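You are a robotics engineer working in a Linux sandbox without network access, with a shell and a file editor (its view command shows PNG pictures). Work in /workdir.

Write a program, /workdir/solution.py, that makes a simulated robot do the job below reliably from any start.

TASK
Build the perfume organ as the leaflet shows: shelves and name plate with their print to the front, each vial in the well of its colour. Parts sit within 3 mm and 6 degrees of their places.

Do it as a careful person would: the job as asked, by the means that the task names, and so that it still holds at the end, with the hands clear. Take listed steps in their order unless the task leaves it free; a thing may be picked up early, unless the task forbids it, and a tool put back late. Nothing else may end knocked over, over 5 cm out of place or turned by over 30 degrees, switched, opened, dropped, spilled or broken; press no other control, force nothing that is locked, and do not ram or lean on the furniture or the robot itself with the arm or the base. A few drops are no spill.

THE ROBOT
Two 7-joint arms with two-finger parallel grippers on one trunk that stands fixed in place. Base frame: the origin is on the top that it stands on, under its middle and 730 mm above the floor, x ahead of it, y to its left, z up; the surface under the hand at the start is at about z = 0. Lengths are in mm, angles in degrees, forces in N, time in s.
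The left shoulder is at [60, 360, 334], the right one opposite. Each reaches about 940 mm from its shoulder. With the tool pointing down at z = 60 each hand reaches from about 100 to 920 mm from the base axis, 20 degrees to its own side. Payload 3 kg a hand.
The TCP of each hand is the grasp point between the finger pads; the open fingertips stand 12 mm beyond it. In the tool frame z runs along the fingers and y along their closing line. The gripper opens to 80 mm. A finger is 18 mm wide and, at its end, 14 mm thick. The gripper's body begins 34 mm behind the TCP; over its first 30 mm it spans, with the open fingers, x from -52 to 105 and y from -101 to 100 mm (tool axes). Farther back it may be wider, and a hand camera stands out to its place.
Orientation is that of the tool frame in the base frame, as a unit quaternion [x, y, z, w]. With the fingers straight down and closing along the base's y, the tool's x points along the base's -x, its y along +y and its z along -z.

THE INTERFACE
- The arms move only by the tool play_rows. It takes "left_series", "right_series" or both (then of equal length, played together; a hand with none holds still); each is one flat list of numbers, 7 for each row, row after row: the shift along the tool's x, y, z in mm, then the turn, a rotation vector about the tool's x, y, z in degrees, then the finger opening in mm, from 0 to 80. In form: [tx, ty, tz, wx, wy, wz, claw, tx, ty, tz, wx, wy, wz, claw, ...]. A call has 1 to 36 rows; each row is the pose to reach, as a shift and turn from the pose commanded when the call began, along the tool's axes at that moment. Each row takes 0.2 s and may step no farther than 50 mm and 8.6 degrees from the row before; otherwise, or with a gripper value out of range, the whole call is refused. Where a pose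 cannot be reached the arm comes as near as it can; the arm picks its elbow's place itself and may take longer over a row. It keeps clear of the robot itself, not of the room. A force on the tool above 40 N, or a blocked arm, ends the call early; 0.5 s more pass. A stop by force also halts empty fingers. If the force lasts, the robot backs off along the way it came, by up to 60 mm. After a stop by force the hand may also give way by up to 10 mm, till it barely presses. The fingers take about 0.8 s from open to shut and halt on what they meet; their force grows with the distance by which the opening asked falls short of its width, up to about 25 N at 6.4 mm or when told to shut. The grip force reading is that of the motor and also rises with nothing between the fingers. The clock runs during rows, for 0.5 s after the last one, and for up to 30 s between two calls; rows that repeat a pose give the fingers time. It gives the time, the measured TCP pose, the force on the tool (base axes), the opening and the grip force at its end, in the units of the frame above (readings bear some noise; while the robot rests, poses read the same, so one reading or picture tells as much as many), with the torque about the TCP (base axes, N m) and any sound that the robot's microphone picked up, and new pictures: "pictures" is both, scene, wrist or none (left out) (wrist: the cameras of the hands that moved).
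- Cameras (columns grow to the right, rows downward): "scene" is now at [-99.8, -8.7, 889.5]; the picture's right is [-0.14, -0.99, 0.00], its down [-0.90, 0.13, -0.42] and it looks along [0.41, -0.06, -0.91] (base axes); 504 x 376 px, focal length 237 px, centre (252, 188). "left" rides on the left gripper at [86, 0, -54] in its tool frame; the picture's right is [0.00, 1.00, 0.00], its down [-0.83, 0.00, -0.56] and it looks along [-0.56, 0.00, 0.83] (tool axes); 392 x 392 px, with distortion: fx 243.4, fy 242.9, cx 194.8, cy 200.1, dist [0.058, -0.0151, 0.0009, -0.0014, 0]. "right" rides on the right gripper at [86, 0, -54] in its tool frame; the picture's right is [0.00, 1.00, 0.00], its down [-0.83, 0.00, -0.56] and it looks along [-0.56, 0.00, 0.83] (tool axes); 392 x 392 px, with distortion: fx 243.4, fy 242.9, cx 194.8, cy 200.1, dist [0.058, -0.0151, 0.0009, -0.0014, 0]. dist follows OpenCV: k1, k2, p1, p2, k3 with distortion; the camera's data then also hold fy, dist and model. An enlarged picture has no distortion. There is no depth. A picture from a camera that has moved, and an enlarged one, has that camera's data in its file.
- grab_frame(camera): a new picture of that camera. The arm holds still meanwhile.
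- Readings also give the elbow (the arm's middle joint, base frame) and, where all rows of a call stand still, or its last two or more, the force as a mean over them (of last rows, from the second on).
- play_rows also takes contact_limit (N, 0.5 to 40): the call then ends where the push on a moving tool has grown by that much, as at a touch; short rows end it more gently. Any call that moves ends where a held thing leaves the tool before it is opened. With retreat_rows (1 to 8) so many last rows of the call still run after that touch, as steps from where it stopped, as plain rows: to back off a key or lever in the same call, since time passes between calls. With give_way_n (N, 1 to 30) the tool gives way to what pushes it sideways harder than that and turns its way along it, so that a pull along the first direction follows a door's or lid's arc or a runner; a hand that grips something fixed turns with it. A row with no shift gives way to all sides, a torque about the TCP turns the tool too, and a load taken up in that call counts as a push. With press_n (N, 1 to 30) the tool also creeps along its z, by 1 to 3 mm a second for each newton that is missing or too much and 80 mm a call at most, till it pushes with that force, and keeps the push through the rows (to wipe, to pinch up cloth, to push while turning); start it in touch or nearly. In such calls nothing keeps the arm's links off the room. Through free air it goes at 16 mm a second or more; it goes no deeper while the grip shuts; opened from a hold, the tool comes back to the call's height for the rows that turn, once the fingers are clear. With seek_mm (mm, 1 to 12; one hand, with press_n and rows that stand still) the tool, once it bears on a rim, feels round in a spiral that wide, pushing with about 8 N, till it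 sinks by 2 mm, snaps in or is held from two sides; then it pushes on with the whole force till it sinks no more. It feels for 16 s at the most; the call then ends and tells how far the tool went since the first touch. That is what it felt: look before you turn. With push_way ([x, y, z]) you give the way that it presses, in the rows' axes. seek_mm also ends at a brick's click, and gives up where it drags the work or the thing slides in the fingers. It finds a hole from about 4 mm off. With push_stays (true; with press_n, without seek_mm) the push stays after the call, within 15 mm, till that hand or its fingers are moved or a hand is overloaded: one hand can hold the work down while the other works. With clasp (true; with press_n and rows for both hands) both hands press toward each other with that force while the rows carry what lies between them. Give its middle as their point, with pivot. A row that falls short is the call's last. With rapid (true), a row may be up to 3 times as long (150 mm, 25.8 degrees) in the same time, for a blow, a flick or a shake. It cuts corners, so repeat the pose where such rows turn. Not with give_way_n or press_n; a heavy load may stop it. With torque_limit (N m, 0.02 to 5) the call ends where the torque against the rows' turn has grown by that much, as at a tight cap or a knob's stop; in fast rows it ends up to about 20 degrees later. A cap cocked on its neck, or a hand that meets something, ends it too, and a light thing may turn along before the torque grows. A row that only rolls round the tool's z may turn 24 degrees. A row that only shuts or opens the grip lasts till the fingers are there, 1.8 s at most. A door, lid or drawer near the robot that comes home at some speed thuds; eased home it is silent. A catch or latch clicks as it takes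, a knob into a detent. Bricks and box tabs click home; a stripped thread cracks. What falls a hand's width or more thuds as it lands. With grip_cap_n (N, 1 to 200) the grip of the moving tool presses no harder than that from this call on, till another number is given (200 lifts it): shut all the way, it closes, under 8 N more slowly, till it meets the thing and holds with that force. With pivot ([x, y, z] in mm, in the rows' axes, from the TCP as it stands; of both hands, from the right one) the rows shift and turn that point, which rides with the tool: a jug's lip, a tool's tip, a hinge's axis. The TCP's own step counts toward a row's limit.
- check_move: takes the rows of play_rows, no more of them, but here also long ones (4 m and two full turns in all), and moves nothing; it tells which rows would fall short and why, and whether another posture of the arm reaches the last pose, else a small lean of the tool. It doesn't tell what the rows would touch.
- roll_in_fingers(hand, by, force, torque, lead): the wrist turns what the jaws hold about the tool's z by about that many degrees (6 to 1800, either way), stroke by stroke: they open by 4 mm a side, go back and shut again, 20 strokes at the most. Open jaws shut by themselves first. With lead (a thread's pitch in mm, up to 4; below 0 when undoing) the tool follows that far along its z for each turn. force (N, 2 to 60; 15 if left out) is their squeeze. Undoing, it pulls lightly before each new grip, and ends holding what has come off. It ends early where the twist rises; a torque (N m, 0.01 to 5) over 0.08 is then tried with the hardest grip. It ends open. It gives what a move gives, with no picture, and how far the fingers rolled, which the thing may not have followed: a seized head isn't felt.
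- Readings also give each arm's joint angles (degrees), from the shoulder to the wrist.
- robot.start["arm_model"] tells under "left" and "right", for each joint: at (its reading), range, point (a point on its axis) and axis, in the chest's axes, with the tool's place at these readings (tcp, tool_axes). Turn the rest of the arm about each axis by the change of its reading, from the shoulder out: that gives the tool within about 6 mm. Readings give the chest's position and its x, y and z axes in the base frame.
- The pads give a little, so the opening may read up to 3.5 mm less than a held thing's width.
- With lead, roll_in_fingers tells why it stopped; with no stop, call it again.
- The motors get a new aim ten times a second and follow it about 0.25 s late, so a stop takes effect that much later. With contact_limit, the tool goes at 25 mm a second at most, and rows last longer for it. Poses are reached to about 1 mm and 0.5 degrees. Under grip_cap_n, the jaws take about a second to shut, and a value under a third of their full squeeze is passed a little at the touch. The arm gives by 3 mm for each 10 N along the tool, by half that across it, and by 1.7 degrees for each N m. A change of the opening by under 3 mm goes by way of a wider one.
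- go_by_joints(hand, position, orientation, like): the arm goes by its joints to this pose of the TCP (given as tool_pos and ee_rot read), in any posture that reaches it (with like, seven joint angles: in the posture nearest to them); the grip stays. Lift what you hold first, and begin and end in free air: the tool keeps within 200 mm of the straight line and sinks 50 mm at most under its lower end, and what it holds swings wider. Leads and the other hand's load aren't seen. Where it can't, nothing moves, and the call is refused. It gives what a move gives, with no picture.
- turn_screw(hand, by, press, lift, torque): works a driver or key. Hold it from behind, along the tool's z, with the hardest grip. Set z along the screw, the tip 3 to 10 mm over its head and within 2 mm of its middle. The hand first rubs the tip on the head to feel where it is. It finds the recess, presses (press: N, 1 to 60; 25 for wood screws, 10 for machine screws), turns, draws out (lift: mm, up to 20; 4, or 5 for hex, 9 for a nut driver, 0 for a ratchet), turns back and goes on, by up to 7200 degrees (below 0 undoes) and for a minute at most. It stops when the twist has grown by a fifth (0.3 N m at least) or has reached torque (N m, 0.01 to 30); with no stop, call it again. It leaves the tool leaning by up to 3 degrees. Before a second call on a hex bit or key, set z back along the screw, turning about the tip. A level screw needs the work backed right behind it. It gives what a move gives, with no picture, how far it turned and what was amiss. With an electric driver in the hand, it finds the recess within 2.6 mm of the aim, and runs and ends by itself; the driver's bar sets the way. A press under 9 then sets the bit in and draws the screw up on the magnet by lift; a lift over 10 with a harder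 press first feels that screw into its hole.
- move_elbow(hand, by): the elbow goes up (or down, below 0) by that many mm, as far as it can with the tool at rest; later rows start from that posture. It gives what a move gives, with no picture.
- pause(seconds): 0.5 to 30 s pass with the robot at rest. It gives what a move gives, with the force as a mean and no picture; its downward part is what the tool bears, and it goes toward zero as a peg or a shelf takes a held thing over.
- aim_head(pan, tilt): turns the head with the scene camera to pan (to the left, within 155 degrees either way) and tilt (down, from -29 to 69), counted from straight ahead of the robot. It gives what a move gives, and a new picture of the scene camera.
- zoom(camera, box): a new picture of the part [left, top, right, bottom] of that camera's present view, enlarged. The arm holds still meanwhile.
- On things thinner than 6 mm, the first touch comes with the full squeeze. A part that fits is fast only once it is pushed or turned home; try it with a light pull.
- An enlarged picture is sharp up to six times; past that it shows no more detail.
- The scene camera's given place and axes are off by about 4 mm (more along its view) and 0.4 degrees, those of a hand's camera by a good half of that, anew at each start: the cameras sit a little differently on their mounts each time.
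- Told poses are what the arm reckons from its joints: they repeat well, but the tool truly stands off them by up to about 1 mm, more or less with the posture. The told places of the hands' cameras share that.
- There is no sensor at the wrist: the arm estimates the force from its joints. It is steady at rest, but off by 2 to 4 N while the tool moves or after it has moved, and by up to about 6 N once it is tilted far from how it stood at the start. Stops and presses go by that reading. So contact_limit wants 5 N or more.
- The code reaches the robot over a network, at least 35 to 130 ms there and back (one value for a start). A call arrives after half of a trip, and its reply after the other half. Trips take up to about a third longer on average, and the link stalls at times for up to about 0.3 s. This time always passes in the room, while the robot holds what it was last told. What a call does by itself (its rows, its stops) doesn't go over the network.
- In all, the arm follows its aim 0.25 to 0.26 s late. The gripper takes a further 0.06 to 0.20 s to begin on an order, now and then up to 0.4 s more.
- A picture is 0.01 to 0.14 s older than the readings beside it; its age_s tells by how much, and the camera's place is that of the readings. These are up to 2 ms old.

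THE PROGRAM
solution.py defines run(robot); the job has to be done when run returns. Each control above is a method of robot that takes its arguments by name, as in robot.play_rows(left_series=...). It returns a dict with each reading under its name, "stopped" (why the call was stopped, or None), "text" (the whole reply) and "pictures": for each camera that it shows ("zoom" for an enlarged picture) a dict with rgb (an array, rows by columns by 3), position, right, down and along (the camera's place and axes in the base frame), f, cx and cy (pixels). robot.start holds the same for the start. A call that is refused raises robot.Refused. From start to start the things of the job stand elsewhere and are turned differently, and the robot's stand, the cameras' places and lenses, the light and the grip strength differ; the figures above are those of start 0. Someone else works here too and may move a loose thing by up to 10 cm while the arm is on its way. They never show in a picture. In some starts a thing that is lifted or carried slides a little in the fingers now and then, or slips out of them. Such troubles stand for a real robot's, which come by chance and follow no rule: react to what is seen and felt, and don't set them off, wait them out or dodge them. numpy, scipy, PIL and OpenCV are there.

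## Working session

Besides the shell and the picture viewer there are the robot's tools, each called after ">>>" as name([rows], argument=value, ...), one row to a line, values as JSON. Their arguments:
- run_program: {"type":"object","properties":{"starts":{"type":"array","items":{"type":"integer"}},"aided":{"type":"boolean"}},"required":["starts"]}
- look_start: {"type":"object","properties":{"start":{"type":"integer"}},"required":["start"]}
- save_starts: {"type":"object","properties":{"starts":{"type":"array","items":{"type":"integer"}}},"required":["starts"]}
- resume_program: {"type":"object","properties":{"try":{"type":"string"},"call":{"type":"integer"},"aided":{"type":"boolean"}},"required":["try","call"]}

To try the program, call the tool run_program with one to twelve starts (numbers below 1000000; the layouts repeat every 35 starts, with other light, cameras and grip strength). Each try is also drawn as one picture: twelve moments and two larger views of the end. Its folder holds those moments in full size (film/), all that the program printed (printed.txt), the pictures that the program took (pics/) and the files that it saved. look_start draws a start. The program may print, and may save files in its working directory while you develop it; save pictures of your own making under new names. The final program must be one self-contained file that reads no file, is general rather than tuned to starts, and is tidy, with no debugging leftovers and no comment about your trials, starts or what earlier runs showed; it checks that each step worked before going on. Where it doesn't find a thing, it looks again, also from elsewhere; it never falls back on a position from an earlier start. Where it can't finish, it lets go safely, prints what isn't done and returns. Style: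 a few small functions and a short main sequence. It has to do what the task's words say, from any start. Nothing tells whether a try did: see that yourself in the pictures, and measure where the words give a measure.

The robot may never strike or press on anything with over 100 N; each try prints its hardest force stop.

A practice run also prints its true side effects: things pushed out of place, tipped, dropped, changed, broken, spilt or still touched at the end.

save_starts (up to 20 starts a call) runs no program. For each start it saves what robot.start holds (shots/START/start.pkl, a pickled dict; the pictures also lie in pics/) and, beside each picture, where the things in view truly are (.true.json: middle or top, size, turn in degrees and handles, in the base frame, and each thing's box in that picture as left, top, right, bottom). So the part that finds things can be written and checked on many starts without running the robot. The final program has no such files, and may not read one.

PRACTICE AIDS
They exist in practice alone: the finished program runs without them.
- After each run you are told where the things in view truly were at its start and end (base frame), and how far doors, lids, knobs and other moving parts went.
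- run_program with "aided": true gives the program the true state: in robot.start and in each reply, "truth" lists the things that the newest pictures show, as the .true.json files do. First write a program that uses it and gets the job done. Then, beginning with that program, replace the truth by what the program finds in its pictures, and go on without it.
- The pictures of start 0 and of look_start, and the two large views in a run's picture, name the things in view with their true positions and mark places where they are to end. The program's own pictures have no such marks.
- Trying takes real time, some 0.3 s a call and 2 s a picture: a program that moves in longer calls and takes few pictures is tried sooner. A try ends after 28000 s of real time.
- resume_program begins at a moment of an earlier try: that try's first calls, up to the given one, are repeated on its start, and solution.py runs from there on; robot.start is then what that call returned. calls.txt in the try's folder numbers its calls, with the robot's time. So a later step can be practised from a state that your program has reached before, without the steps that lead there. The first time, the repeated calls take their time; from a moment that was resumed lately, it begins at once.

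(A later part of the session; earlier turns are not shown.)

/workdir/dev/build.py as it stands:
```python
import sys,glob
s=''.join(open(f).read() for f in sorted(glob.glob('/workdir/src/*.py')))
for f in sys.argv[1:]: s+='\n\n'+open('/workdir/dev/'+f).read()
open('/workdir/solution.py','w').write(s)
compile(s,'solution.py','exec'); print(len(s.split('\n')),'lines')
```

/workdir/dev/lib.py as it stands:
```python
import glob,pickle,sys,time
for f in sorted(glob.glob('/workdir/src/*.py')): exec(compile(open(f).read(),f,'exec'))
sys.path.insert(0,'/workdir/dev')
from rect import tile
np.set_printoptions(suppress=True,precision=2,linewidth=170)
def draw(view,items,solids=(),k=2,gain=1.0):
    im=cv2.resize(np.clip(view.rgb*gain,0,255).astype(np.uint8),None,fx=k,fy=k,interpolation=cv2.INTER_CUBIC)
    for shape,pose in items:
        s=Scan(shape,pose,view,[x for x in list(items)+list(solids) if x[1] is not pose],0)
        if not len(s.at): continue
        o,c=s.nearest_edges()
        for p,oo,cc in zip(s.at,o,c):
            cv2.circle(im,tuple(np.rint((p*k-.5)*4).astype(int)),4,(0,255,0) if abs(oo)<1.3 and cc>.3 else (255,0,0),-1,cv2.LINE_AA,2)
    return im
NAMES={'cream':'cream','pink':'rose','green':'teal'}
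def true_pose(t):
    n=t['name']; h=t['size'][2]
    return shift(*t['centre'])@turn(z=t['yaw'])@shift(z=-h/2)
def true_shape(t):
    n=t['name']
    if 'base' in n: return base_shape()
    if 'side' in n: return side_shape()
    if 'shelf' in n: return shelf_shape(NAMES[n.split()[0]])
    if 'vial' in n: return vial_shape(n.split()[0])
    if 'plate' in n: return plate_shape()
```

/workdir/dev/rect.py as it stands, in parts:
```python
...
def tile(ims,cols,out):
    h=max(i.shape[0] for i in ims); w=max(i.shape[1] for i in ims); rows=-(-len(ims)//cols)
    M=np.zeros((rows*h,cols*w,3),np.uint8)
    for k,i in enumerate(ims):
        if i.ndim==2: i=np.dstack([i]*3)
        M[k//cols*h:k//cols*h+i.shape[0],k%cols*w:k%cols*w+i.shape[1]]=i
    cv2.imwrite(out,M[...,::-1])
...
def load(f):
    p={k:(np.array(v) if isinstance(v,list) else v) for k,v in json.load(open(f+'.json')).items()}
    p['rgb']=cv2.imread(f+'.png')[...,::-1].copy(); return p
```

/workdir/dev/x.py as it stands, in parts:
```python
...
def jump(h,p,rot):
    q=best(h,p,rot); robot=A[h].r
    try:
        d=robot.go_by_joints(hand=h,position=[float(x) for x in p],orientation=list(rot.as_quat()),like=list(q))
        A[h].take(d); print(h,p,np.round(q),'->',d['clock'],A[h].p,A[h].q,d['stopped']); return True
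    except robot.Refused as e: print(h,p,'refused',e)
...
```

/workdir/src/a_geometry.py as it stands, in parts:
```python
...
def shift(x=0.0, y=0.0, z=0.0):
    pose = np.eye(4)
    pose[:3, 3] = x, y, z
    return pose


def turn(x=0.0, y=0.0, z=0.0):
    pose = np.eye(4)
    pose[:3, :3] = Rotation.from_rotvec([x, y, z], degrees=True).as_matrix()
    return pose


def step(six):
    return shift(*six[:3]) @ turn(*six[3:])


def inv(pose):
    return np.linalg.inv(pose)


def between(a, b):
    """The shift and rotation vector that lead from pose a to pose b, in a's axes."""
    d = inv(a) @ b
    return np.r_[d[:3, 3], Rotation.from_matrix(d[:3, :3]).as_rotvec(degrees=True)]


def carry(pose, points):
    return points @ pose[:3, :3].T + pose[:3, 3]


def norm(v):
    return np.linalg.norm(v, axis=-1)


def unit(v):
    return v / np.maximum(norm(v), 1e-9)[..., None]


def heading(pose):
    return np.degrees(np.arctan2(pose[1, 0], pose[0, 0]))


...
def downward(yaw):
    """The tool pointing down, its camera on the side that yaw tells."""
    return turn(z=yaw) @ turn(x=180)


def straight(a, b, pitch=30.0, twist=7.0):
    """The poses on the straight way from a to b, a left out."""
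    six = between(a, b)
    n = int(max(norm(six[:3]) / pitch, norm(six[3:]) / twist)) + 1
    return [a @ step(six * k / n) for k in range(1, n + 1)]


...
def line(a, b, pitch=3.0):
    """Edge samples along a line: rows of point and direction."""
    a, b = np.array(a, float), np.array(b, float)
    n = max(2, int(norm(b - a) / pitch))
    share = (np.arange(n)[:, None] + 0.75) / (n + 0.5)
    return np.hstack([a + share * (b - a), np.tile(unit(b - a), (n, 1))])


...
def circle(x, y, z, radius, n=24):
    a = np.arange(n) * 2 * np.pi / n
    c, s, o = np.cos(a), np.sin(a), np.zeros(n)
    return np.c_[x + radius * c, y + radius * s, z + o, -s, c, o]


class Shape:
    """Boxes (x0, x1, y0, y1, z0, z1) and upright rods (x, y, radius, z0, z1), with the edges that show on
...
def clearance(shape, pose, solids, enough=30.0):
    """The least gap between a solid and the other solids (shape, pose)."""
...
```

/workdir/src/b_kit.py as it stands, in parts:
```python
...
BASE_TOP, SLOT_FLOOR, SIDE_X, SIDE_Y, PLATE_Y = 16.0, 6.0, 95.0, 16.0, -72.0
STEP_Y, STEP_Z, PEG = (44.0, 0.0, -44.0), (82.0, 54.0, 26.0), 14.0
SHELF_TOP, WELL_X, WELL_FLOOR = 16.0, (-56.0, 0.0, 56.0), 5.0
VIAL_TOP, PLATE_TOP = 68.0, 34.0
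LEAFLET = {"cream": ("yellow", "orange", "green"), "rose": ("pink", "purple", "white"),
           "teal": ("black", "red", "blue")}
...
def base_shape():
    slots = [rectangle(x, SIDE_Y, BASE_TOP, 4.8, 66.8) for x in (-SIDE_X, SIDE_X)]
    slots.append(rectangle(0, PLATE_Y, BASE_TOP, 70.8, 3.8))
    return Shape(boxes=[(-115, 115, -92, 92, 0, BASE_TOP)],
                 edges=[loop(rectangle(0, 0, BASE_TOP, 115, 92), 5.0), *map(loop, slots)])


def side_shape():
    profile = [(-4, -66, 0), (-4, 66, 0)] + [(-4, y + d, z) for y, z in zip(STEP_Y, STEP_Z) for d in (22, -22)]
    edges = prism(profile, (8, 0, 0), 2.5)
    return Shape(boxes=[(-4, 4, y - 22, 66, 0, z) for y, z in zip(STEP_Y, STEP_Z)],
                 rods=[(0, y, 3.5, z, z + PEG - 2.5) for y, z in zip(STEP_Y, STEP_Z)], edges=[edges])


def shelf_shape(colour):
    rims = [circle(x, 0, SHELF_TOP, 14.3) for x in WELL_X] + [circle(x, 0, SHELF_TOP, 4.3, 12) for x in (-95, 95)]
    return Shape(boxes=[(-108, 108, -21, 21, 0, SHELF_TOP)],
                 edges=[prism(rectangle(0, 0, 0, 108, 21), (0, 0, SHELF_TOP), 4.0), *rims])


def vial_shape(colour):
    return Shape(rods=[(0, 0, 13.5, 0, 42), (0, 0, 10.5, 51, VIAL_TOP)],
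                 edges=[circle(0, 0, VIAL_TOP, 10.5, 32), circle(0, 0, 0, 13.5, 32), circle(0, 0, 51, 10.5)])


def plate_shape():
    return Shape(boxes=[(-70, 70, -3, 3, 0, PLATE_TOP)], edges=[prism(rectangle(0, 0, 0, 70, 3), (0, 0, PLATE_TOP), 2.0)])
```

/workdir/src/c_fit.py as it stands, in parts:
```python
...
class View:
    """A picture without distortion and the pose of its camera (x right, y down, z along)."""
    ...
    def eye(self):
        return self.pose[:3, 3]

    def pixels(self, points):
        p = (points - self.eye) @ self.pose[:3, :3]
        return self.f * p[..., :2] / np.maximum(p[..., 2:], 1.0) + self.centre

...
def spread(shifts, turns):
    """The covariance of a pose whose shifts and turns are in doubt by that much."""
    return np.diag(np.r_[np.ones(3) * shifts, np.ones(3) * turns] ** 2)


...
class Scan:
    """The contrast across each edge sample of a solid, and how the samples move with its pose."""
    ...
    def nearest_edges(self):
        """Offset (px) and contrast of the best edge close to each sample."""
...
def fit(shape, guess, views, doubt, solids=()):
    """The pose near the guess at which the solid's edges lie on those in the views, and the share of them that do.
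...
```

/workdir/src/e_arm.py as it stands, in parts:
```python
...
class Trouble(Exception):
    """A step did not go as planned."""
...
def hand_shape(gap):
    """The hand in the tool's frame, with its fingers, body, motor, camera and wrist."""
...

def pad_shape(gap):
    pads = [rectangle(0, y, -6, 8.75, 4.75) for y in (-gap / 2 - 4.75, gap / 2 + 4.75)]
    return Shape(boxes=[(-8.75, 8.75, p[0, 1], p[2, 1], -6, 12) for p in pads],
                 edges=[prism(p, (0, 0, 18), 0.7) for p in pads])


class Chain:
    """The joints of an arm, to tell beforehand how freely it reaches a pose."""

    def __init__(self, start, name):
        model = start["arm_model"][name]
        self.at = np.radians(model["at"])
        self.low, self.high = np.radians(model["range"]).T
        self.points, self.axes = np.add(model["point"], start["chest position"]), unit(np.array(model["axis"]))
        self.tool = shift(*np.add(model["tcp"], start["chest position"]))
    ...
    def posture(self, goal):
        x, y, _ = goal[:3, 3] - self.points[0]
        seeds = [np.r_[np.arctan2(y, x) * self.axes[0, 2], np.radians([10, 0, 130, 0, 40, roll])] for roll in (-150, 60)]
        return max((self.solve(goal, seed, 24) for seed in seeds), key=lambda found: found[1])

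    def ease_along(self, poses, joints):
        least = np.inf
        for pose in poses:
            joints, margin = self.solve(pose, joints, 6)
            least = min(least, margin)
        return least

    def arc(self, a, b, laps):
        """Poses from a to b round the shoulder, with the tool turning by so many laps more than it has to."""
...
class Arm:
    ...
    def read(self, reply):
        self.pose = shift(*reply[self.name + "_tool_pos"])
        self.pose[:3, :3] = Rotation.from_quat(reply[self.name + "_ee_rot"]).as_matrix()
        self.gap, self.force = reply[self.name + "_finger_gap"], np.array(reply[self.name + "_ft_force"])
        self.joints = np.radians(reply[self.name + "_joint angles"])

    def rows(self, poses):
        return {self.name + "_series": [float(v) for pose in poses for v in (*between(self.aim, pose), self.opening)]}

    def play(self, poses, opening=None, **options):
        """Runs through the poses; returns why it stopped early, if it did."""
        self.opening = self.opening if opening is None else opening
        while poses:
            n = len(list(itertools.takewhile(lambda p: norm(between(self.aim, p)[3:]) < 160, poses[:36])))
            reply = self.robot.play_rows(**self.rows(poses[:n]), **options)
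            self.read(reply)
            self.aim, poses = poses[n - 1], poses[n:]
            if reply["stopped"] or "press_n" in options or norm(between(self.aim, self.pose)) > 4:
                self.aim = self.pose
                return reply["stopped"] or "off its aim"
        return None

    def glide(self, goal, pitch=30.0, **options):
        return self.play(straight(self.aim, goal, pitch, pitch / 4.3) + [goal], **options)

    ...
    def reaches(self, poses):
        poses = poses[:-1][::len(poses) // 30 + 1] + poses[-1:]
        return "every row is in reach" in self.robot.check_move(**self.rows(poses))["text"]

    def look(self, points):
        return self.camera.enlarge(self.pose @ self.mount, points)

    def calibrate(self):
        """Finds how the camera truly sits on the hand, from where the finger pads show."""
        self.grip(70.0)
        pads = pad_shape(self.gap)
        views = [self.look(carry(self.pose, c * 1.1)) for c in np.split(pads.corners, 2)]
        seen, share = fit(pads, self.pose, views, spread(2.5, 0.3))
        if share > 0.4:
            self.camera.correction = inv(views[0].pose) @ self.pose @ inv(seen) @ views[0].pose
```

>>> run_program(starts=[3,4], aided=true)

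```text
start 3: the program ran to its end; ended at 72 s after 48 calls; force stops 0; side effects: none; picture: runs/011_start3/film.png
truly, at the start (base frame, mm): organ base middle [339.0, -41.0, 8.0], turned 1.0 degrees; stepped side middle [355.0, -356.0, 52.0], turned -92.0 degrees; stepped side middle [353.0, -402.0, 52.0], turned -92.0 degrees; green organ shelf middle [348.0, 265.0, 20.0], turned -90.0 degrees; black essence vial middle [431.0, -256.0, 43.0], turned -92.0 degrees; red essence vial middle [290.0, -195.0, 43.0], turned -92.0 degrees; blue essence vial middle [357.0, -308.0, 43.0], turned -92.0 degrees; pink organ shelf middle [418.0, 265.0, 20.0], turned -90.0 degrees; pink essence vial middle [433.0, -201.0, 43.0], turned -92.0 degrees; purple essence vial middle [285.0, -305.0, 43.0], turned -92.0 degrees; white essence vial middle [359.0, -253.0, 43.0], turned -92.0 degrees; cream organ shelf middle [214.0, 185.0, 16.0], turned -68.0 degrees; yellow essence vial middle [361.0, -198.0, 43.0], turned -92.0 degrees; orange essence vial middle [429.0, -311.0, 43.0], turned -92.0 degrees; green essence vial middle [287.0, -250.0, 43.0], turned -92.0 degrees; name plate middle [488.0, 265.0, 21.0], turned -90.0 degrees
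truly, at the end (base frame, mm): organ base middle [339.0, -41.0, 8.0], turned 1.0 degrees; stepped side middle [355.0, -356.0, 52.0], turned -92.0 degrees; stepped side middle [353.0, -402.0, 52.0], turned -92.0 degrees; green organ shelf middle [348.0, 265.0, 20.0], turned -90.0 degrees; black essence vial middle [431.0, -256.0, 43.0], turned -92.0 degrees; red essence vial middle [290.0, -195.0, 43.0], turned -92.0 degrees; blue essence vial middle [357.0, -308.0, 43.0], turned -92.0 degrees; pink organ shelf middle [418.0, 265.0, 20.0], turned -90.0 degrees; pink essence vial middle [433.0, -201.0, 43.0], turned -92.0 degrees; purple essence vial middle [285.0, -305.0, 43.0], turned -92.0 degrees; white essence vial middle [359.0, -253.0, 43.0], turned -92.0 degrees; cream organ shelf middle [214.0, 185.0, 16.0], turned -68.0 degrees; yellow essence vial middle [361.0, -198.0, 43.0], turned -92.0 degrees; orange essence vial middle [429.0, -311.0, 43.0], turned -92.0 degrees; green essence vial middle [287.0, -250.0, 43.0], turned -92.0 degrees; name plate middle [488.0, 265.0, 21.0], turned -90.0 degrees
left 22 50.4 True None [-0.11  0.41 -0.9  -0.1  -0.06 -0.  ]
right 15 31.1 True None [-0.36 -0.78  0.1  -0.14  0.21  0.  ]
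left 17 19.6 True None [ 0.1  -0.1   0.2  -0.34 -0.11 -0.23]
left 8 20.5 True None [ 0.8   0.   -0.1  -0.11  0.   -0.  ]
left 7 28.6 True None [ 0.86 -0.22 -0.5   0.05  0.1   0.05]
left 17 29.2 True None [-0.5   0.1   0.    0.    0.11  0.11]
left 29 13.3 False None [ 0.22  0.23 -0.2   0.05 -0.1  -0.05]
left 9 18.6 True None [ 0.4   0.1   0.5   0.   -0.11  0.23]
left 17 21.3 True None [-0.3   0.29 -0.9  -0.04 -0.16 -0.  ]
right 17 19.7 True None [ 0.2   0.    0.6   0.    0.   -0.11]
right 6 18.7 True None [ 0.4   0.1   0.5   0.11 -0.   -0.  ]
right 7 16.3 True None [ 0.06 -0.36  0.6   0.16 -0.2   0.05]
right 29 23.2 False None [ 0.2  -0.1   0.3  -0.11  0.   -0.11]
right 17 16.5 True None [ 0.47  0.54  0.7   0.21  0.1  -0.05]
right 7 15.7 True None [ 0.2  -0.3   0.    0.   -0.23  0.34]
right 17 21.4 True None [ 0.35 -0.61 -0.3   0.02  0.26  0.26]

start 4: the program ran to its end; ended at 68 s after 48 calls; force stops 0; side effects: none; picture: runs/011_start4/film.png
truly, at the start (base frame, mm): organ base middle [380.0, -10.0, 8.0], turned -90.0 degrees; stepped side middle [344.0, -340.0, 52.0], turned -96.0 degrees; stepped side middle [340.0, -386.0, 52.0], turned -96.0 degrees; green organ shelf middle [342.0, 262.0, 20.0], turned -87.0 degrees; black essence vial middle [426.0, -245.0, 43.0], turned -96.0 degrees; red essence vial middle [288.0, -176.0, 43.0], turned -96.0 degrees; blue essence vial middle [349.0, -292.0, 43.0], turned -96.0 degrees; pink organ shelf middle [412.0, 266.0, 20.0], turned -87.0 degrees; pink essence vial middle [431.0, -190.0, 43.0], turned -96.0 degrees; purple essence vial middle [277.0, -285.0, 43.0], turned -96.0 degrees; white essence vial middle [354.0, -238.0, 43.0], turned -96.0 degrees; cream organ shelf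 middle [199.0, 213.0, 17.0], turned -149.0 degrees; yellow essence vial middle [360.0, -183.0, 43.0], turned -96.0 degrees; orange essence vial middle [420.0, -299.0, 43.0], turned -96.0 degrees; green essence vial middle [283.0, -231.0, 43.0], turned -96.0 degrees; name plate middle [482.0, 270.0, 21.0], turned -87.0 degrees
truly, at the end (base frame, mm): organ base middle [380.0, -10.0, 8.0], turned -90.0 degrees; stepped side middle [344.0, -340.0, 52.0], turned -96.0 degrees; stepped side middle [340.0, -386.0, 52.0], turned -96.0 degrees; green organ shelf middle [342.0, 262.0, 20.0], turned -87.0 degrees; black essence vial middle [426.0, -245.0, 43.0], turned -96.0 degrees; red essence vial middle [288.0, -176.0, 43.0], turned -96.0 degrees; blue essence vial middle [349.0, -292.0, 43.0], turned -96.0 degrees; pink organ shelf middle [412.0, 266.0, 20.0], turned -87.0 degrees; pink essence vial middle [431.0, -190.0, 43.0], turned -96.0 degrees; purple essence vial middle [277.0, -285.0, 43.0], turned -96.0 degrees; white essence vial middle [354.0, -238.0, 43.0], turned -96.0 degrees; cream organ shelf middle [199.0, 213.0, 17.0], turned -149.0 degrees; yellow essence vial middle [360.0, -183.0, 43.0], turned -96.0 degrees; orange essence vial middle [420.0, -299.0, 43.0], turned -96.0 degrees; green essence vial middle [283.0, -231.0, 43.0], turned -96.0 degrees; name plate middle [482.0, 270.0, 21.0], turned -87.0 degrees
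left 21 49.8 True None [-0.66  0.26 -0.5  -0.02  0.26  0.25]
right 14 45.8 True None [ 1.31 -0.86  0.1  -0.21 -0.14 -0.1 ]
left 17 19.7 True None [ 0.   -0.1  -0.3  -0.11  0.   -0.  ]
left 7 20.6 True None [ 0.1  -0.1   0.2  -0.11  0.   -0.  ]
left 7 28.7 True None [-0.36 -0.32  0.2   0.15  0.31 -0.1 ]
left 17 29.3 True None [-0.3   0.3  -0.1   0.23  0.23  0.23]
left 29 18.7 False None [ 0.33 -0.26  0.2  -0.1  -0.05  0.1 ]
left 8 19.6 True None [ 0.5   0.    0.1   0.23 -0.11 -0.  ]
left 17 21.3 True None [-0.28 -0.88 -0.4  -0.1  -0.06 -0.  ]
right 17 19.7 True None [ 0.1   0.3   0.3   0.34 -0.23  0.23]
right 7 20.4 True None [ 0.5   0.4  -0.3   0.34 -0.23  0.11]
right 7 16.6 True None [-0.18  0.09 -0.1  -0.05 -0.1   0.16]
right 29 21.8 False None [ 0.   -0.5  -0.1  -0.11 -0.11 -0.  ]
right 17 25.8 True None [-0.08 -0.43  0.2   0.05 -0.1  -0.05]
right 7 19.3 True None [ 0.3   0.1   0.2   0.   -0.23 -0.  ]
right 17 21.5 True None [ 0.52 -0.51 -0.1  -0.21 -0.14  0.  ]
```

```bash
cd /workdir && cat >> dev/lib.py <<'E'
def asview(d):
    v=View.__new__(View); v.__dict__.update(d); v.rgb=v.rgb.astype(np.float32); return v
def moved(v,C):
    w=asview(dict(v.__dict__)); w.pose=v.pose@C; return w
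E
cat > dev/t4.py <<'E'
from lib import *
from scipy.optimize import least_squares
ims=[]
for r in sys.argv[1:]:
    S=pickle.load(open(f'/workdir/runs/{r}/S.pkl','rb'))
    for n in('left','right'):
        D=S[n]; V=[asview(v) for v in D['views']]; P=[asview(v) for v in D['pads']]
        pads=pad_shape(D['gap'])
        seen,sh=fit(pads,D['tool'],P,spread(2.5,.3))
        C=inv(P[0].pose)@D['tool']@inv(seen)@P[0].pose
        mount=inv(D['tool'])@P[0].pose
        t=lambda C: between(np.eye(4),mount@C@inv(mount))
        print(r,n,'pads',t(C),round(sh,2))
        ims+=[draw(v,[(pads,seen)],k=1,gain=1.3) for v in P]
        base=base_shape()
        for name,CC in(('raw',np.eye(4)),('cal',C)):
            F=[fit(base,S['base'],[moved(v,CC)],spread(3,1.)) for v in V]
            for f,s in F: print('  ',name,between(S['base'],f),round(s,2))
        # bundle on matched edges
        M=[]
        for v,(f,s) in zip(V,F):
            sc=Scan(base,f,moved(v,C),[],0); o,c=sc.nearest_edges(); k=(abs(o)<1.5)&(c>.3)
            M.append((v,sc.local[k],sc.at[k]+o[k,None]*sc.across[k],sc.across[k]))
        def res(x):
            B=S['base']@step(x[:6]); CC=inv(mount)@step(x[6:])@mount
            return np.r_[np.concatenate([((moved(v,CC).pixels(carry(B,l))-p)*a).sum(1) for v,l,p,a in M]),x[2]*30,x[3:5]*100]
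        x=least_squares(res,np.zeros(12),loss='soft_l1',f_scale=.5)
        print('   bundle base',x.x[:6],'cam',x.x[6:],'rms',np.std(x.fun))
tile(ims,4,'/workdir/dev/m.png')
E
cd dev && python3 t4.py 011_start3 011_start4
```

```text
011_start3 left pads [-0.75 -0.38 -0.16 -0.27  0.13  0.16] 0.45
   raw [-1.34 -0.51 -0.29 -0.21 -0.04 -0.18] 1.0
   raw [-0.98  0.05  0.02 -0.09  0.15 -0.06] 1.0
   raw [-0.92 -0.27 -0.08  0.21  0.22 -0.14] 1.0
   raw [-0.97 -0.51  0.28 -0.06 -0.07 -0.21] 0.95
   cal [-1.02 -0.09 -0.2   0.05  0.09 -0.34] 1.0
   cal [-0.55 -0.11  0.1   0.17  0.02 -0.22] 1.0
   cal [-1.24 -0.69  0.02 -0.05  0.09 -0.31] 1.0
   cal [-0.79 -0.07  0.37  0.02  0.22 -0.38] 0.95
   bundle base [ -1.31  -0.28   0.     0.     0.01 -27.89] cam [-3.3  13.32  0.13 -0.18 -0.08 27.75] rms 0.40062060716870357
011_start3 right pads [ 1.67  0.8  -3.49  0.89  0.27 -0.11] 0.46
   raw [ 0.8  -1.2  -3.15  0.17 -0.03 -0.01] 1.0
   raw [ 0.49 -2.88 -2.83  0.03 -0.11  0.06] 1.0
   raw [-3.56 -2.19 -2.79 -0.23  0.32 -0.06] 1.0
   raw [-0.11  0.12 -3.29  0.11  0.25 -0.01] 0.98
   cal [-1.79 -3.3   0.22 -0.69  0.24  0.1 ] 1.0
   cal [-2.18 -1.97  0.51 -0.33  0.73  0.17] 1.0
   cal [-0.96 -0.08  0.54  0.62  0.05  0.05] 1.0
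   cal [-0.69 -2.38  0.06 -0.65 -0.26  0.1 ] 0.98
   bundle base [-1.25 -1.77 -0.   -0.    0.1   6.54] cam [ 1.67 -3.45 -3.11  0.22  0.12 -6.55] rms 0.44535464834765043
011_start4 left pads [-0.71 -2.59  2.44  0.07  0.31  0.07] 0.48
   raw [-3.23  0.08  2.48  0.19  0.2   0.27] 0.95
   raw [-2.61  2.52  2.8   0.1   0.14  0.28] 0.9
   raw [ 2.5   1.39  2.6  -0.48 -0.14  0.26] 0.96
   raw [-1.69 -2.28  2.56  0.03  0.25  0.22] 0.97
   cal [-0.39 -0.21 -0.13 -0.11  0.13  0.2 ] 0.95
   cal [-0.87  0.32  0.21 -0.14  0.34  0.2 ] 0.9
   cal [-0.35  1.72  0.02 -0.18 -0.07  0.19] 0.96
   cal [ 0.07 -0.14 -0.05 -0.12 -0.03  0.15] 0.97
   bundle base [-0.34  0.58  0.   -0.    0.01  0.95] cam [-1.26 -3.1   2.5   0.07  0.21 -0.71] rms 0.4760264879935452
011_start4 right pads [-0.57  1.83 -0.13  0.25  0.07  0.03] 0.5
   raw [ 0.9  -0.07  0.4   0.15  0.19  0.25] 0.96
   raw [ 0.47 -1.48  0.17  0.23  0.17  0.32] 1.0
   raw [-1.75 -0.62 -0.06  0.33 -0.17  0.28] 0.98
   raw [0.34 0.55 0.27 0.02 0.1  0.27] 0.98
   cal [-0.08  0.26  0.5   0.07 -0.05  0.22] 0.96
   cal [ 0.01 -0.35  0.26 -0.    0.07  0.29] 1.0
   cal [-0.77 -0.94  0.04  0.4   0.06  0.25] 0.98
   cal [-0.77 -0.15  0.37  0.16 -0.11  0.24] 0.98
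   bundle base [-0.32 -0.52 -0.    0.01  0.01 43.28] cam [ -6.96 -19.03   0.31  -0.    -0.15 -43.01] rms 0.3744418630829018
```

View /workdir/dev/m.png

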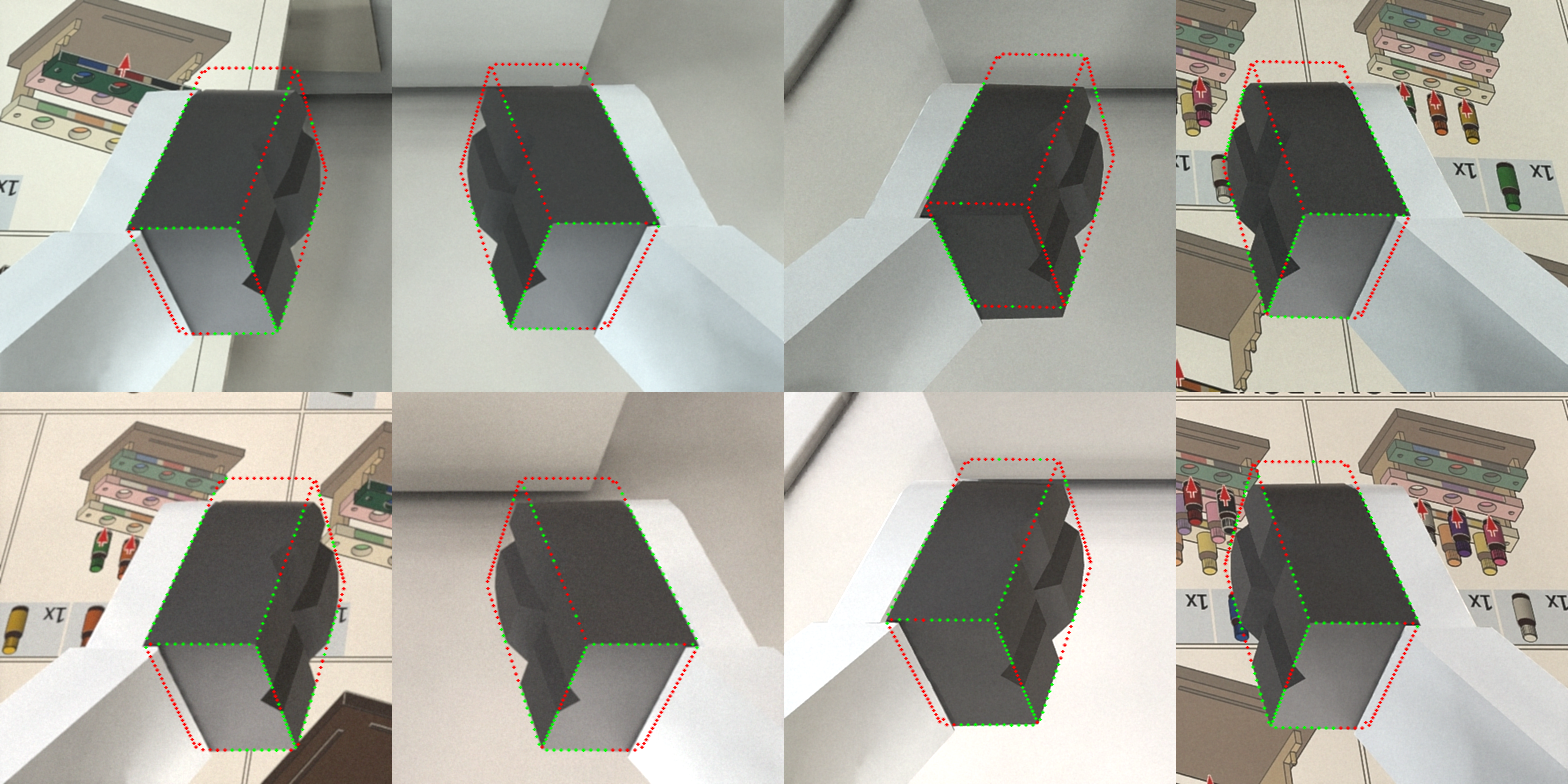

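```bash
cd /workdir && cat > dev/t5.py <<'E'
from lib import *
from scipy.optimize import least_squares
def pad(gap,p):
    tip,top,near,far,outer,outer2,inner=p
    E=[]
    for s in(-1,1):
        g=gap/2+inner
        E+=[line((near,s*(g+1),tip),(near,s*(g+outer-1),tip),.5),line((near,s*g,top),(near,s*(g+outer2),top),.5),line((far,s*g,top),(far,s*(g+outer2),top),.5),
            line((near,s*(gap/2+outer),top),(near,s*(gap/2+outer),tip-1),.7),line((near,s*(gap/2+outer2),top),(far,s*(gap/2+outer2),top),.7),line((near,s*g,top),(far,s*g,top),.7)]
    return E
def padshape(gap,p):
    sh=pad_shape(gap); sh.edges=np.vstack(pad(gap,p)); sh.boxes=sh.boxes[:0]; return sh
p0=np.array([9.2,-6,8.75,-8.75,9.5,8.2,0])
data=[];ims=[]
for r in sys.argv[1:]:
    S=pickle.load(open(f'/workdir/runs/{r}/S.pkl','rb'))
    for n in('left','right'):
        D=S[n]; V=[asview(v) for v in D['views']]; P=[asview(v) for v in D['pads']]
        pads=padshape(D['gap'],p0)
        seen,sh=fit(pads,D['tool'],P,spread(2.5,.3))
        C=inv(P[0].pose)@D['tool']@inv(seen)@P[0].pose
        mount=inv(D['tool'])@P[0].pose
        print(r,n,'pads',between(np.eye(4),mount@C@inv(mount)),round(sh,2))
        ims+=[draw(v,[(pads,seen)],k=1,gain=1.3) for v in P]
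        base=base_shape(); M=[];N=[]
        for v in V:
            f,s=fit(base,S['base'],[moved(v,C)],spread(3,1.)); print('     ',between(S['base'],f))
            sc=Scan(base,f,moved(v,C),[],0); o,c=sc.nearest_edges(); k=(abs(o)<1.5)&(c>.3)
            M.append((v,sc.local[k],sc.at[k]+o[k,None]*sc.across[k],sc.across[k]))
        ids=np.concatenate([[i]*len(e) for i,e in enumerate(pad(D['gap'],p0))])
        for v in P:
            sc=Scan(pads,seen,v,[],0); o,c=sc.nearest_edges(); k=(abs(o)<4)&(c>.3)
            idx=np.array([np.argmin(norm(pads.edges[:,:3]-l)) for l in sc.local[k]])
            N.append((v,sc.local[k],ids[idx]%6,sc.at[k]+o[k,None]*sc.across[k],sc.across[k]))
        data.append((S['base'],D['tool'],mount,M,N))
def adj(l,i,d):
    l=l.copy(); s=np.sign(l[:,1]); tip,top,near,far,outer,outer2,inner=d
    l[:,2]+=np.where(i==0,tip,top); l[:,0]+=np.where(i==2,far,near); l[:,1]+=s*np.select([i==3,i==4,i==5],[outer,outer2,inner]); return l
def res(x):
    out=[x[:7]*.3]
    for j,(B0,T,mount,M,N) in enumerate(data):
        b,c=x[7+12*j:13+12*j],x[13+12*j:19+12*j]
        B=B0@step(b); CC=inv(mount)@step(c)@mount
        out+=[((moved(v,CC).pixels(carry(B,l))-p)*a).sum(1) for v,l,p,a in M]+[[b[2]*10],b[3:5]*100,c[3:]*3]
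        out+=[((moved(v,CC).pixels(carry(T,adj(l,i,x[:7])))-p)*a).sum(1) for v,l,i,p,a in N]
    return np.concatenate(out)
for d in data:
    for m in d[3]+d[4]: m[0].rgb=m[0].rgb[:1]
x=least_squares(res,np.zeros(7+12*len(data)),loss='soft_l1',f_scale=.5)
print(p0+x.x[:7]); print(x.x[7:].reshape(-1,12))
tile(ims,4,'/workdir/dev/m.png')
E
cd dev && python3 t5.py 011_start3 011_start4
```

```text
011_start3 left pads [-0.73 -0.4  -0.12 -0.45  0.3  -0.07] 0.82
      [-1.58  0.63 -0.32  0.22  0.25 -0.11]
      [-0.38  0.61 -0.02  0.41 -0.02  0.01]
      [-0.68 -1.41 -0.1  -0.23 -0.07 -0.08]
      [-1.44 -0.03  0.25  0.01  0.46 -0.15]
011_start3 right pads [ 1.45  1.02 -2.71  0.25  0.37  0.33] 0.71
      [-1.91 -1.17 -0.64 -0.07  0.34 -0.34]
      [-0.93 -0.86 -0.35  0.15  0.31 -0.27]
      [-0.85 -2.2  -0.3   0.   -0.05 -0.39]
      [-1.81 -1.45 -0.79 -0.32  0.29 -0.34]
011_start4 left pads [-0.7  -2.61  2.46 -0.05  0.4  -0.06] 0.85
      [-0.82 -0.54 -0.19 -0.2   0.24  0.33]
      [-1.29  0.42  0.14 -0.12  0.48  0.34]
      [ 0.08  2.04 -0.05 -0.09 -0.18  0.33]
      [ 0.04 -0.52 -0.11 -0.26 -0.03  0.29]
011_start4 right pads [-0.84  1.96  0.07  0.27  0.19  0.  ] 0.65
      [-0.15  0.16  0.24 -0.04 -0.07  0.25]
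      [-0.06 -0.3   0.   -0.09  0.14  0.32]
      [-0.7  -0.85 -0.22  0.51  0.08  0.28]
      [-0.84 -0.21  0.11  0.1  -0.21  0.26]
[ 9.77 -5.49  8.31 -9.48  9.87  8.76  0.27]
[[-1.02 -0.34  0.01  0.    0.   -0.46 -0.54 -0.3  -0.07 -0.18  0.12  0.31]
 [-1.35 -1.64 -0.26 -0.05  0.09 -0.52  1.8   1.03 -2.78  0.38  0.12  0.52]
 [-0.33  0.48  0.2  -0.    0.01  0.1  -0.54 -2.57  2.53  0.1  -0.    0.14]
 [-0.49 -0.39 -0.    0.03  0.    0.39 -0.46  1.84  0.02  0.18  0.19 -0.11]]
```

View /workdir/dev/m.png

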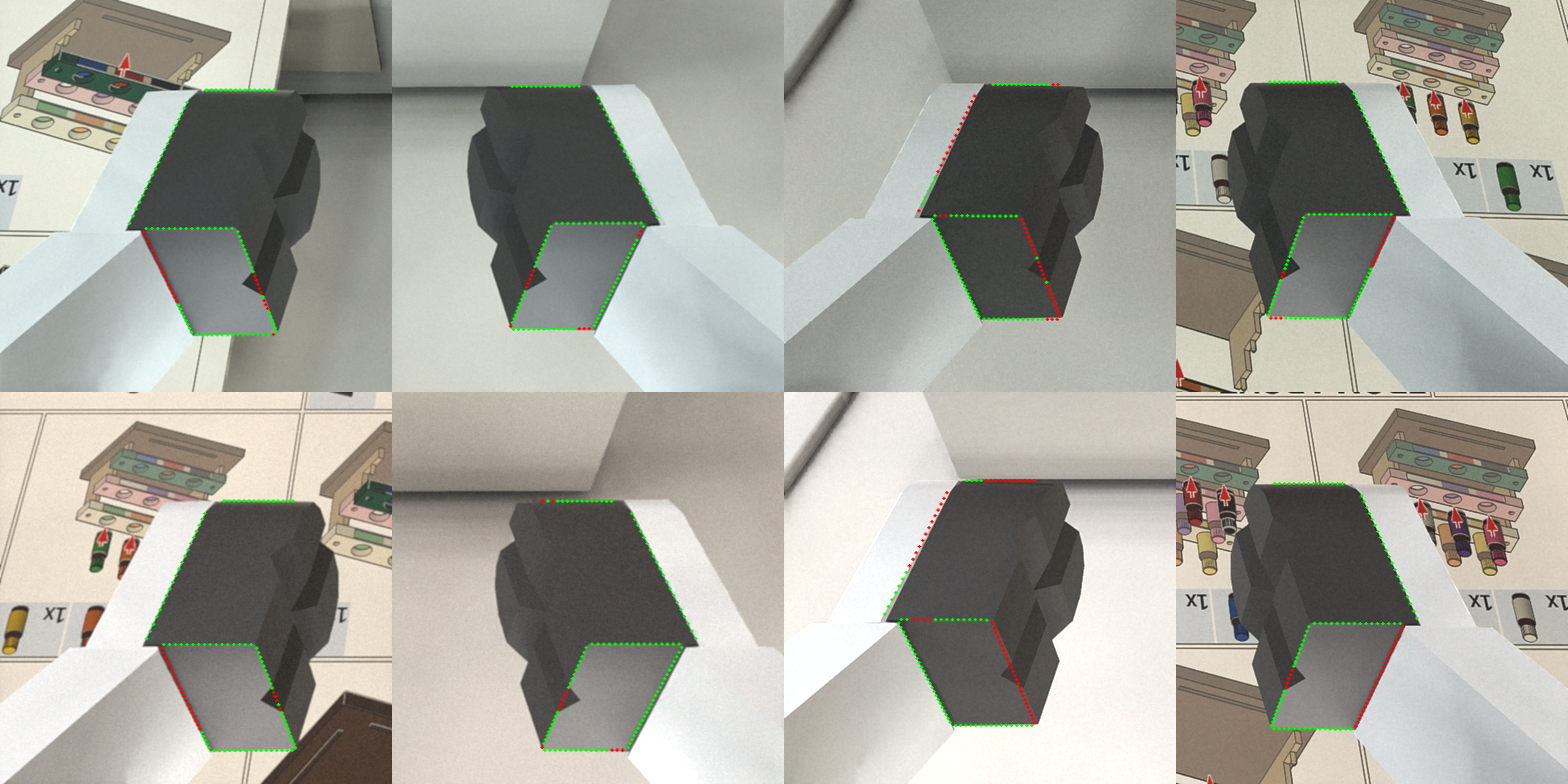

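```bash
cd /workdir && python3 - <<'E'
s=open('src/e_arm.py').read()
a=s.index('def pad_shape'); b=s.index('class Chain')
s=s[:a]+'''def pad_shape(gap):
    """Those edges of the two finger pads that show sharply in the hand's camera."""
    edges = [((8.9, 1, 9.3), (8.9, 8.5, 9.3)), ((8.9, 9.5, 8.3), (8.9, 9.5, -5.8)), ((8.9, 8.5, -5.8), (8.9, 0, -5.8)),
             ((8.9, 0, -5.8), (-8.9, 0, -5.8)), ((-8.9, 0, -5.8), (-8.9, 7.5, -5.8))]
    return Shape(boxes=[(-8.8, 8.8, y, y + 9, -5.7, 9) for y in (-gap / 2 - 9, gap / 2)],
                 edges=[line(*(np.array(e) + [0, gap / 2, 0]) * [1, s, 1], 0.6) for e in edges for s in (-1, 1)])


'''+s[b:]
s=s.replace('''        return {self.name + "_series": [float(v) for pose in poses for v in (*between(self.aim, pose), self.opening)]}
''','''        series, last = [], np.zeros(3)
        for pose in poses:
            six = between(self.aim, pose)
            last = min((six[3:] + 360 * k * unit(six[3:]) for k in (-1, 0, 1)), key=lambda spin: norm(spin - last))
            series += [*six[:3], *last, self.opening]
        return {self.name + "_series": [float(v) for v in series]}
''')
s=s.replace("spread(2.5, 0.3))","spread(2.5, 0.03))")
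open('src/e_arm.py','w').write(s)
E
cat > src/f_parts.py <<'E'


# ---------------------------------------------------------------- the parts, their places and how to hold them

@dataclass(eq=False)
class Grip:
    pose: np.ndarray  # of the tool, in the part's frame
    width: float
    opening: float
    cost: float = 0.0
    inside: bool = False  # the fingers stand in wells


@dataclass(eq=False)
class Part:
    name: str
    shape: Shape
    grips: list = ()
    place: np.ndarray = None  # in the base's frame
    rests_on: tuple = ()
    depth: float = 0.0  # how far it sinks into or onto what it rests on
    pose: np.ndarray = None
    done: bool = False

    @property
    def solid(self):
        return self.shape, self.pose

    @property
    def corners(self):
        return carry(self.pose, self.shape.corners)


def side_grips():
    return [Grip(shift(0, 33, STEP_Z[0] - 8) @ downward(yaw), 8, 24, cost) for yaw, cost in ((90, 0), (-90, 2))]


def shelf_grips():
    return [Grip(shift(x, 0, SHELF_TOP + 3) @ downward(yaw), 33.5, 41.5, cost, True)
            for x in (-28, 28) for yaw, cost in ((-90, 0), (90, 2))]


def vial_grips():
    return [Grip(shift(z=VIAL_TOP - 5) @ downward(yaw) @ turn(y=lean), 21, 34, abs(lean) / 5 + abs(aside) / 5)
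            for lean in (0, 25) for aside in (0, -20, 20) for yaw in (aside - 90, aside + 90)]


def plate_grips():
    return [Grip(shift(x, 0, PLATE_TOP + 2) @ downward(yaw), 6, 20) for x in (-28, 28) for yaw in (0, 180)]


def make_kit():
    """The base and then the other parts, in the leaflet's order."""
    base = Part("base", base_shape(), place=np.eye(4), done=True)
    sides = [Part(f"{name} side", side_shape(), side_grips(), shift(x, SIDE_Y, SLOT_FLOOR), (base,), 10)
             for name, x in (("left", -SIDE_X), ("right", SIDE_X))]
    shelves = [Part(f"{colour} shelf", shelf_shape(colour), shelf_grips(), shift(0, SIDE_Y + y, SLOT_FLOOR + z), sides, PEG)
               for colour, y, z in zip(LEAFLET, STEP_Y, STEP_Z)]
    vials = [Part(f"{colour} vial", vial_shape(colour), vial_grips(), shelf.place @ shift(x, 0, WELL_FLOOR), (shelf,), 11)
             for shelf, colours in zip(shelves, LEAFLET.values()) for colour, x in zip(colours, WELL_X)]
    plate = Part("name plate", plate_shape(), plate_grips(), shift(0, PLATE_Y, SLOT_FLOOR), (base,), 10)
    return [base, *sides, *shelves, *vials, plate]


def goal_of(part):
    """The part's place, as the things that it rests on stand now."""
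    goals = [under.pose @ inv(under.place) @ part.place for under in part.rests_on]
    if len(goals) == 1:
        return goals[0]
    a, b = (carry(goal, np.array([x, 0, 0])) for goal, x in zip(goals, (-SIDE_X, SIDE_X)))
    return shift(*(a + b) / 2) @ turn(z=np.degrees(np.arctan2(*(b - a)[1::-1])))


def level(pose):
    return shift(*pose[:3, 3]) @ turn(z=heading(pose))
E
cat > src/g_bench.py <<'E'


# ---------------------------------------------------------------- the work

ROOM = [(Shape(boxes=[(-100, 740, -500, 480, -50, 0)]), np.eye(4)),
        (Shape(boxes=[(0, 30, -260, 260, 0, 260)]), shift(x=535) @ turn(y=33)),
        (Shape(boxes=[(-150, 90, -45, 45, 0, 300)], rods=[(60, y, 95, 0, 420) for y in (-360, 360)]), np.eye(4))]


class Bench:
    def __init__(self, robot):
        self.robot, self.parts = robot, make_kit()
        self.base = self.parts[0]
        self.arms = [Arm(robot, name) for name in ("left", "right")]
        self.busy = None

    def solids(self, *but):
        return [p.solid for p in self.parts if p.pose is not None and p not in but]

    # ---- moving

    def room_for(self, tool, opening, load=None):
        """The least gap of the hand, and of its load (part, pose in the tool's frame), from everything else."""
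        others = self.solids(load and load[0]) + ROOM
        least = clearance(hand_shape(opening), tool, others)
        return min(least, clearance(load[0].shape, tool @ load[1], others)) if load else least

    def travel(self, arm, goal, load=None):
        """Up, over and down to the goal, on the lowest way that is clear."""
        a = arm.aim
        for height in np.arange(0, 201, 25) + min(a[2, 3], goal[2, 3]):
            top_a, top_b = (shift(z=max(0, height - p[2, 3])) @ p for p in (a, goal))
            for laps in (0, -1, 1):
                cruise = arm.chain.arc(top_a, top_b, laps)
                way = straight(a, top_a) + cruise + straight(top_b, goal)
                if arm.chain.ease_along(way, arm.joints) < 2:
                    continue
                if any(self.room_for(p, arm.opening, load) < 12 for p in cruise):
                    break
                if arm.reaches(way):
                    if why := arm.play(way + [goal]):
                        raise Trouble(why)
                    return
        raise Trouble(f"the {arm.name} arm finds no way")

    def park(self):
        if self.busy:
            self.travel(self.busy, self.busy.rest)
        self.busy = None

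    def call_up(self, arm):
        if arm is not self.busy:
            self.park()
        self.busy = arm

    # ---- looking

    def refit(self, part, views, doubt, hand=None):
        solids = self.solids(part) + ([(hand_shape(hand.gap), hand.pose)] if hand else [])
        return fit(part.shape, part.pose, views, doubt, solids)

    def inspect(self, arm, part, tool):
        """Looks at the part from two places above the tool's pose."""
        views = []
        for aside in (-35, 35):
            self.travel(arm, shift(z=85) @ tool @ shift(y=aside))
            views.append(arm.look(part.corners))
        pose, share = self.refit(part, views, spread(4, (1.5, 1.5, 3)), arm)
        if share < 0.45:
            raise Trouble(f"the {part.name} is not where it was")
        part.pose = pose

    def sight_goal(self, arm, part, doubt):
        """Looks at what the part is to rest on."""
        view = arm.look(np.vstack([p.corners for p in (self.base, *part.rests_on)]))
        pose, share = self.refit(self.base, [view], spread((doubt, doubt, 1), (0.1, 0.1, doubt / 3)), arm)
        if share < 0.45:
            raise Trouble("the base is not where it was")
        moved = pose @ inv(self.base.pose)
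        for other in self.parts:
            if other.done:
                other.pose = moved @ other.pose
        for under in part.rests_on:
            if under is not self.base:
                under.pose, _ = self.refit(under, [view], spread(0.7, (0.1, 0.1, 0.4)), arm)

    def sight_load(self, arm, part, hold):
        """How the part truly lies in the hand."""
        part.pose = arm.pose @ hold
        axes = np.kron(np.eye(2), hold[:3, :3])
        doubt = axes.T @ spread((1.5, 0.3, 1.0), (0.3, 1.5, 0.3)) @ axes
        part.pose, share = self.refit(part, [arm.look(part.corners)], doubt, arm)
        return inv(arm.pose) @ part.pose

    # ---- handling

    def choose(self, part, goal):
        options = []
        for grip in part.grips:
            ends = part.pose @ grip.pose, goal @ grip.pose
            room = min(clearance(hand_shape(grip.opening), tool, self.solids(part) + ROOM, 8) for tool in ends)
            for arm in self.arms if room > 1.5 else ():
                ease = min(arm.chain.posture(shift(z=z) @ tool)[1] for tool in ends for z in (0, 110))
                if ease > 4:
                    options.append((min(ease, 16) + room - grip.cost + 3 * (arm is self.busy), arm, grip))
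        if not options:
            raise Trouble(f"no hand can bring the {part.name} to its place")
        return max(options, key=lambda o: o[0])[1:]

    def pick(self, arm, part, grip):
        tool = part.pose @ grip.pose
        arm.opening = grip.opening
        self.travel(arm, tool @ shift(z=-45))
        if why := arm.glide(tool @ shift(z=-14), 10) or arm.glide(tool, 2.5, contact_limit=7):
            raise Trouble(why)
        arm.grip(0.0)
        if abs(arm.gap - grip.width) > 4:
            raise Trouble(f"the fingers missed the {part.name}")
        hold = inv(arm.pose) @ part.pose
        if why := arm.glide(shift(z=30) @ arm.aim, 5):
            raise Trouble(why)
        return hold

    def put(self, arm, part, grip, hold):
        self.travel(arm, shift(z=70) @ goal_of(part) @ inv(hold), (part, hold))
        part.pose = arm.pose @ hold
        self.sight_goal(arm, part, 4)
        hold = self.sight_load(arm, part, hold)
        goal = level(goal_of(part)) @ inv(hold)
        arm.glide(shift(z=part.depth + 10) @ goal, 15)
        arm.glide(shift(z=part.depth + 3) @ goal, 2)
        arm.glide(shift(z=-1.5) @ goal, 1.5, contact_limit=6)
        if (arm.pose - goal)[2, 3] > 2.5:
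            arm.play([arm.aim] * 2, press_n=10, seek_mm=4)
        part.pose = arm.pose @ hold
        arm.grip(grip.opening)
        arm.glide(arm.aim @ shift(z=-30), 6)

    def install(self, part):
        arm, grip = self.choose(part, goal_of(part))
        self.call_up(arm)
        self.inspect(arm, part, part.pose @ grip.pose)
        self.put(arm, part, grip, self.pick(arm, part, grip))
        self.inspect(arm, part, part.pose @ grip.pose)
        part.done = True
E
cat > dev/log.py <<'E'
import pickle,time,builtins,traceback,os
np.set_printoptions(suppress=True,precision=2,linewidth=200)
LOG=open('log.txt','w'); CLOCK=[0,0]
def log(*a): builtins.print('%4.0f #%d'%tuple(CLOCK),*a,file=LOG,flush=True)
def brief(p): return np.r_[p[:3,3],heading(p),np.degrees(np.arccos(np.clip(abs(p[2,2]),0,1)))].round(1)
def draw(view,shape,pose,solids):
    im=cv2.resize(np.clip(view.rgb,0,255).astype(np.uint8),None,fx=1.5,fy=1.5,interpolation=cv2.INTER_CUBIC)
    s=Scan(shape,pose,view,solids,0)
    if len(s.at):
        o,c=s.nearest_edges()
        for p,oo,cc in zip(s.at,o,c):
            cv2.circle(im,tuple(np.rint((p*1.5-.5)*4).astype(int)),4,(0,255,0) if abs(oo)<1.3 and cc>.3 else (255,0,0),-1,cv2.LINE_AA,2)
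    return im
NF=[0]
_refit=Bench.refit
def refit(self,part,views,doubt,hand=None,*a,**k):
    t=time.time(); g=part.pose; r=_refit(self,part,views,doubt,hand,*a,**k); NF[0]+=1
    solids=self.solids(part)+([(hand_shape(hand.gap),hand.pose)] if hand else [])
    im=np.hstack([draw(v,part.shape,r[0],solids) for v in views]); cv2.putText(im,'%d %s %.2f'%(NF[0],part.name,r[1]),(4,18),0,.6,(255,255,0),2)
    cv2.imwrite('fit%03d.jpg'%NF[0],im[...,::-1])
    pickle.dump(dict(name=part.name,guess=g,views=[dict(v.__dict__,rgb=v.rgb.astype(np.uint8)) for v in views],doubt=doubt,others=[(p.name,p.pose) for p in self.parts if p is not part and p.pose is not None],hand=hand and (hand.gap,hand.pose),result=r),open('fit%03d.pkl'%NF[0],'wb'))
    log('  fit',NF[0],part.name,'%.2f'%r[1],'d',between(g,r[0]),'at',brief(r[0]))
    return r
Bench.refit=refit
class Spy:
    def __init__(s,r): s._r=r; s.start=r.start; s.Refused=r.Refused; s.truth={}
    def __getattr__(s,n):
        f=getattr(s._r,n)
        def call(**k):
            d=f(**k); CLOCK[0]=d.get('clock',CLOCK[0])
            if n!='check_move': CLOCK[1]+=1
            if n=='check_move' and 'every row' not in d['text']: log('  check:',d['text'][:200].replace('\n',' | '))
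            if n in('play_rows','go_by_joints'):
                h=k.get('hand') or ('left' if 'left_series' in k else 'right')
                extra=[l for l in d['text'].split('\n') if not l.startswith(('left_','right_','chest','head','clock','left joints','right joints'))]
                log('   ',h[0],len(k.get(h+'_series',[]))//7,{a:b for a,b in k.items() if 'series' not in a} or '',d[h+'_tool_pos'],'gap',d[h+'_finger_gap'],'F',d[h+'_ft_force'],' | '.join(extra)[:330])
            return d
        return call
for _n in('pick','put','install','choose'):
    def _w(f,n):
        def g(self,*a,**k):
            log(n,*[x.name for x in a if hasattr(x,'name')]); r=f(self,*a,**k)
            if n=='choose': log('  ->',r[0].name,between(np.eye(4),r[1].pose@turn(x=180)))
            return r
        return g
    if hasattr(Bench,_n): setattr(Bench,_n,_w(getattr(Bench,_n),_n))
def from_truth(bench,truth):
    P={p.name:p for p in bench.parts}; sides=['left side','right side']
    for t in truth:
        n=t['name']; w=n.split()[0]
        n='base' if 'base' in n else sides.pop(0) if 'side' in n else {'cream':'cream','pink':'rose','green':'teal'}[w]+' shelf' if 'shelf' in n else w+' vial' if 'vial' in n else n
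        if n in P: P[n].pose=shift(*t['centre'])@turn(z=t['yaw'])@shift(z=-t['size'][2]/2)
E
cat > dev/m_aid.py <<'E'
def run(robot):
    robot=Spy(robot); bench=Bench(robot)
    from_truth(bench,robot.start['truth'])
    try:
        for arm in bench.arms:
            bench.travel(arm,arm.rest); arm.calibrate(); log(between(np.eye(4),arm.camera.correction))
        for part in bench.parts[1:-1]: bench.install(part)
    except Trouble as e:
        log('TROUBLE',e); print(e)
E
python3 dev/build.py log.py m_aid.py
```

```text
772 lines
```

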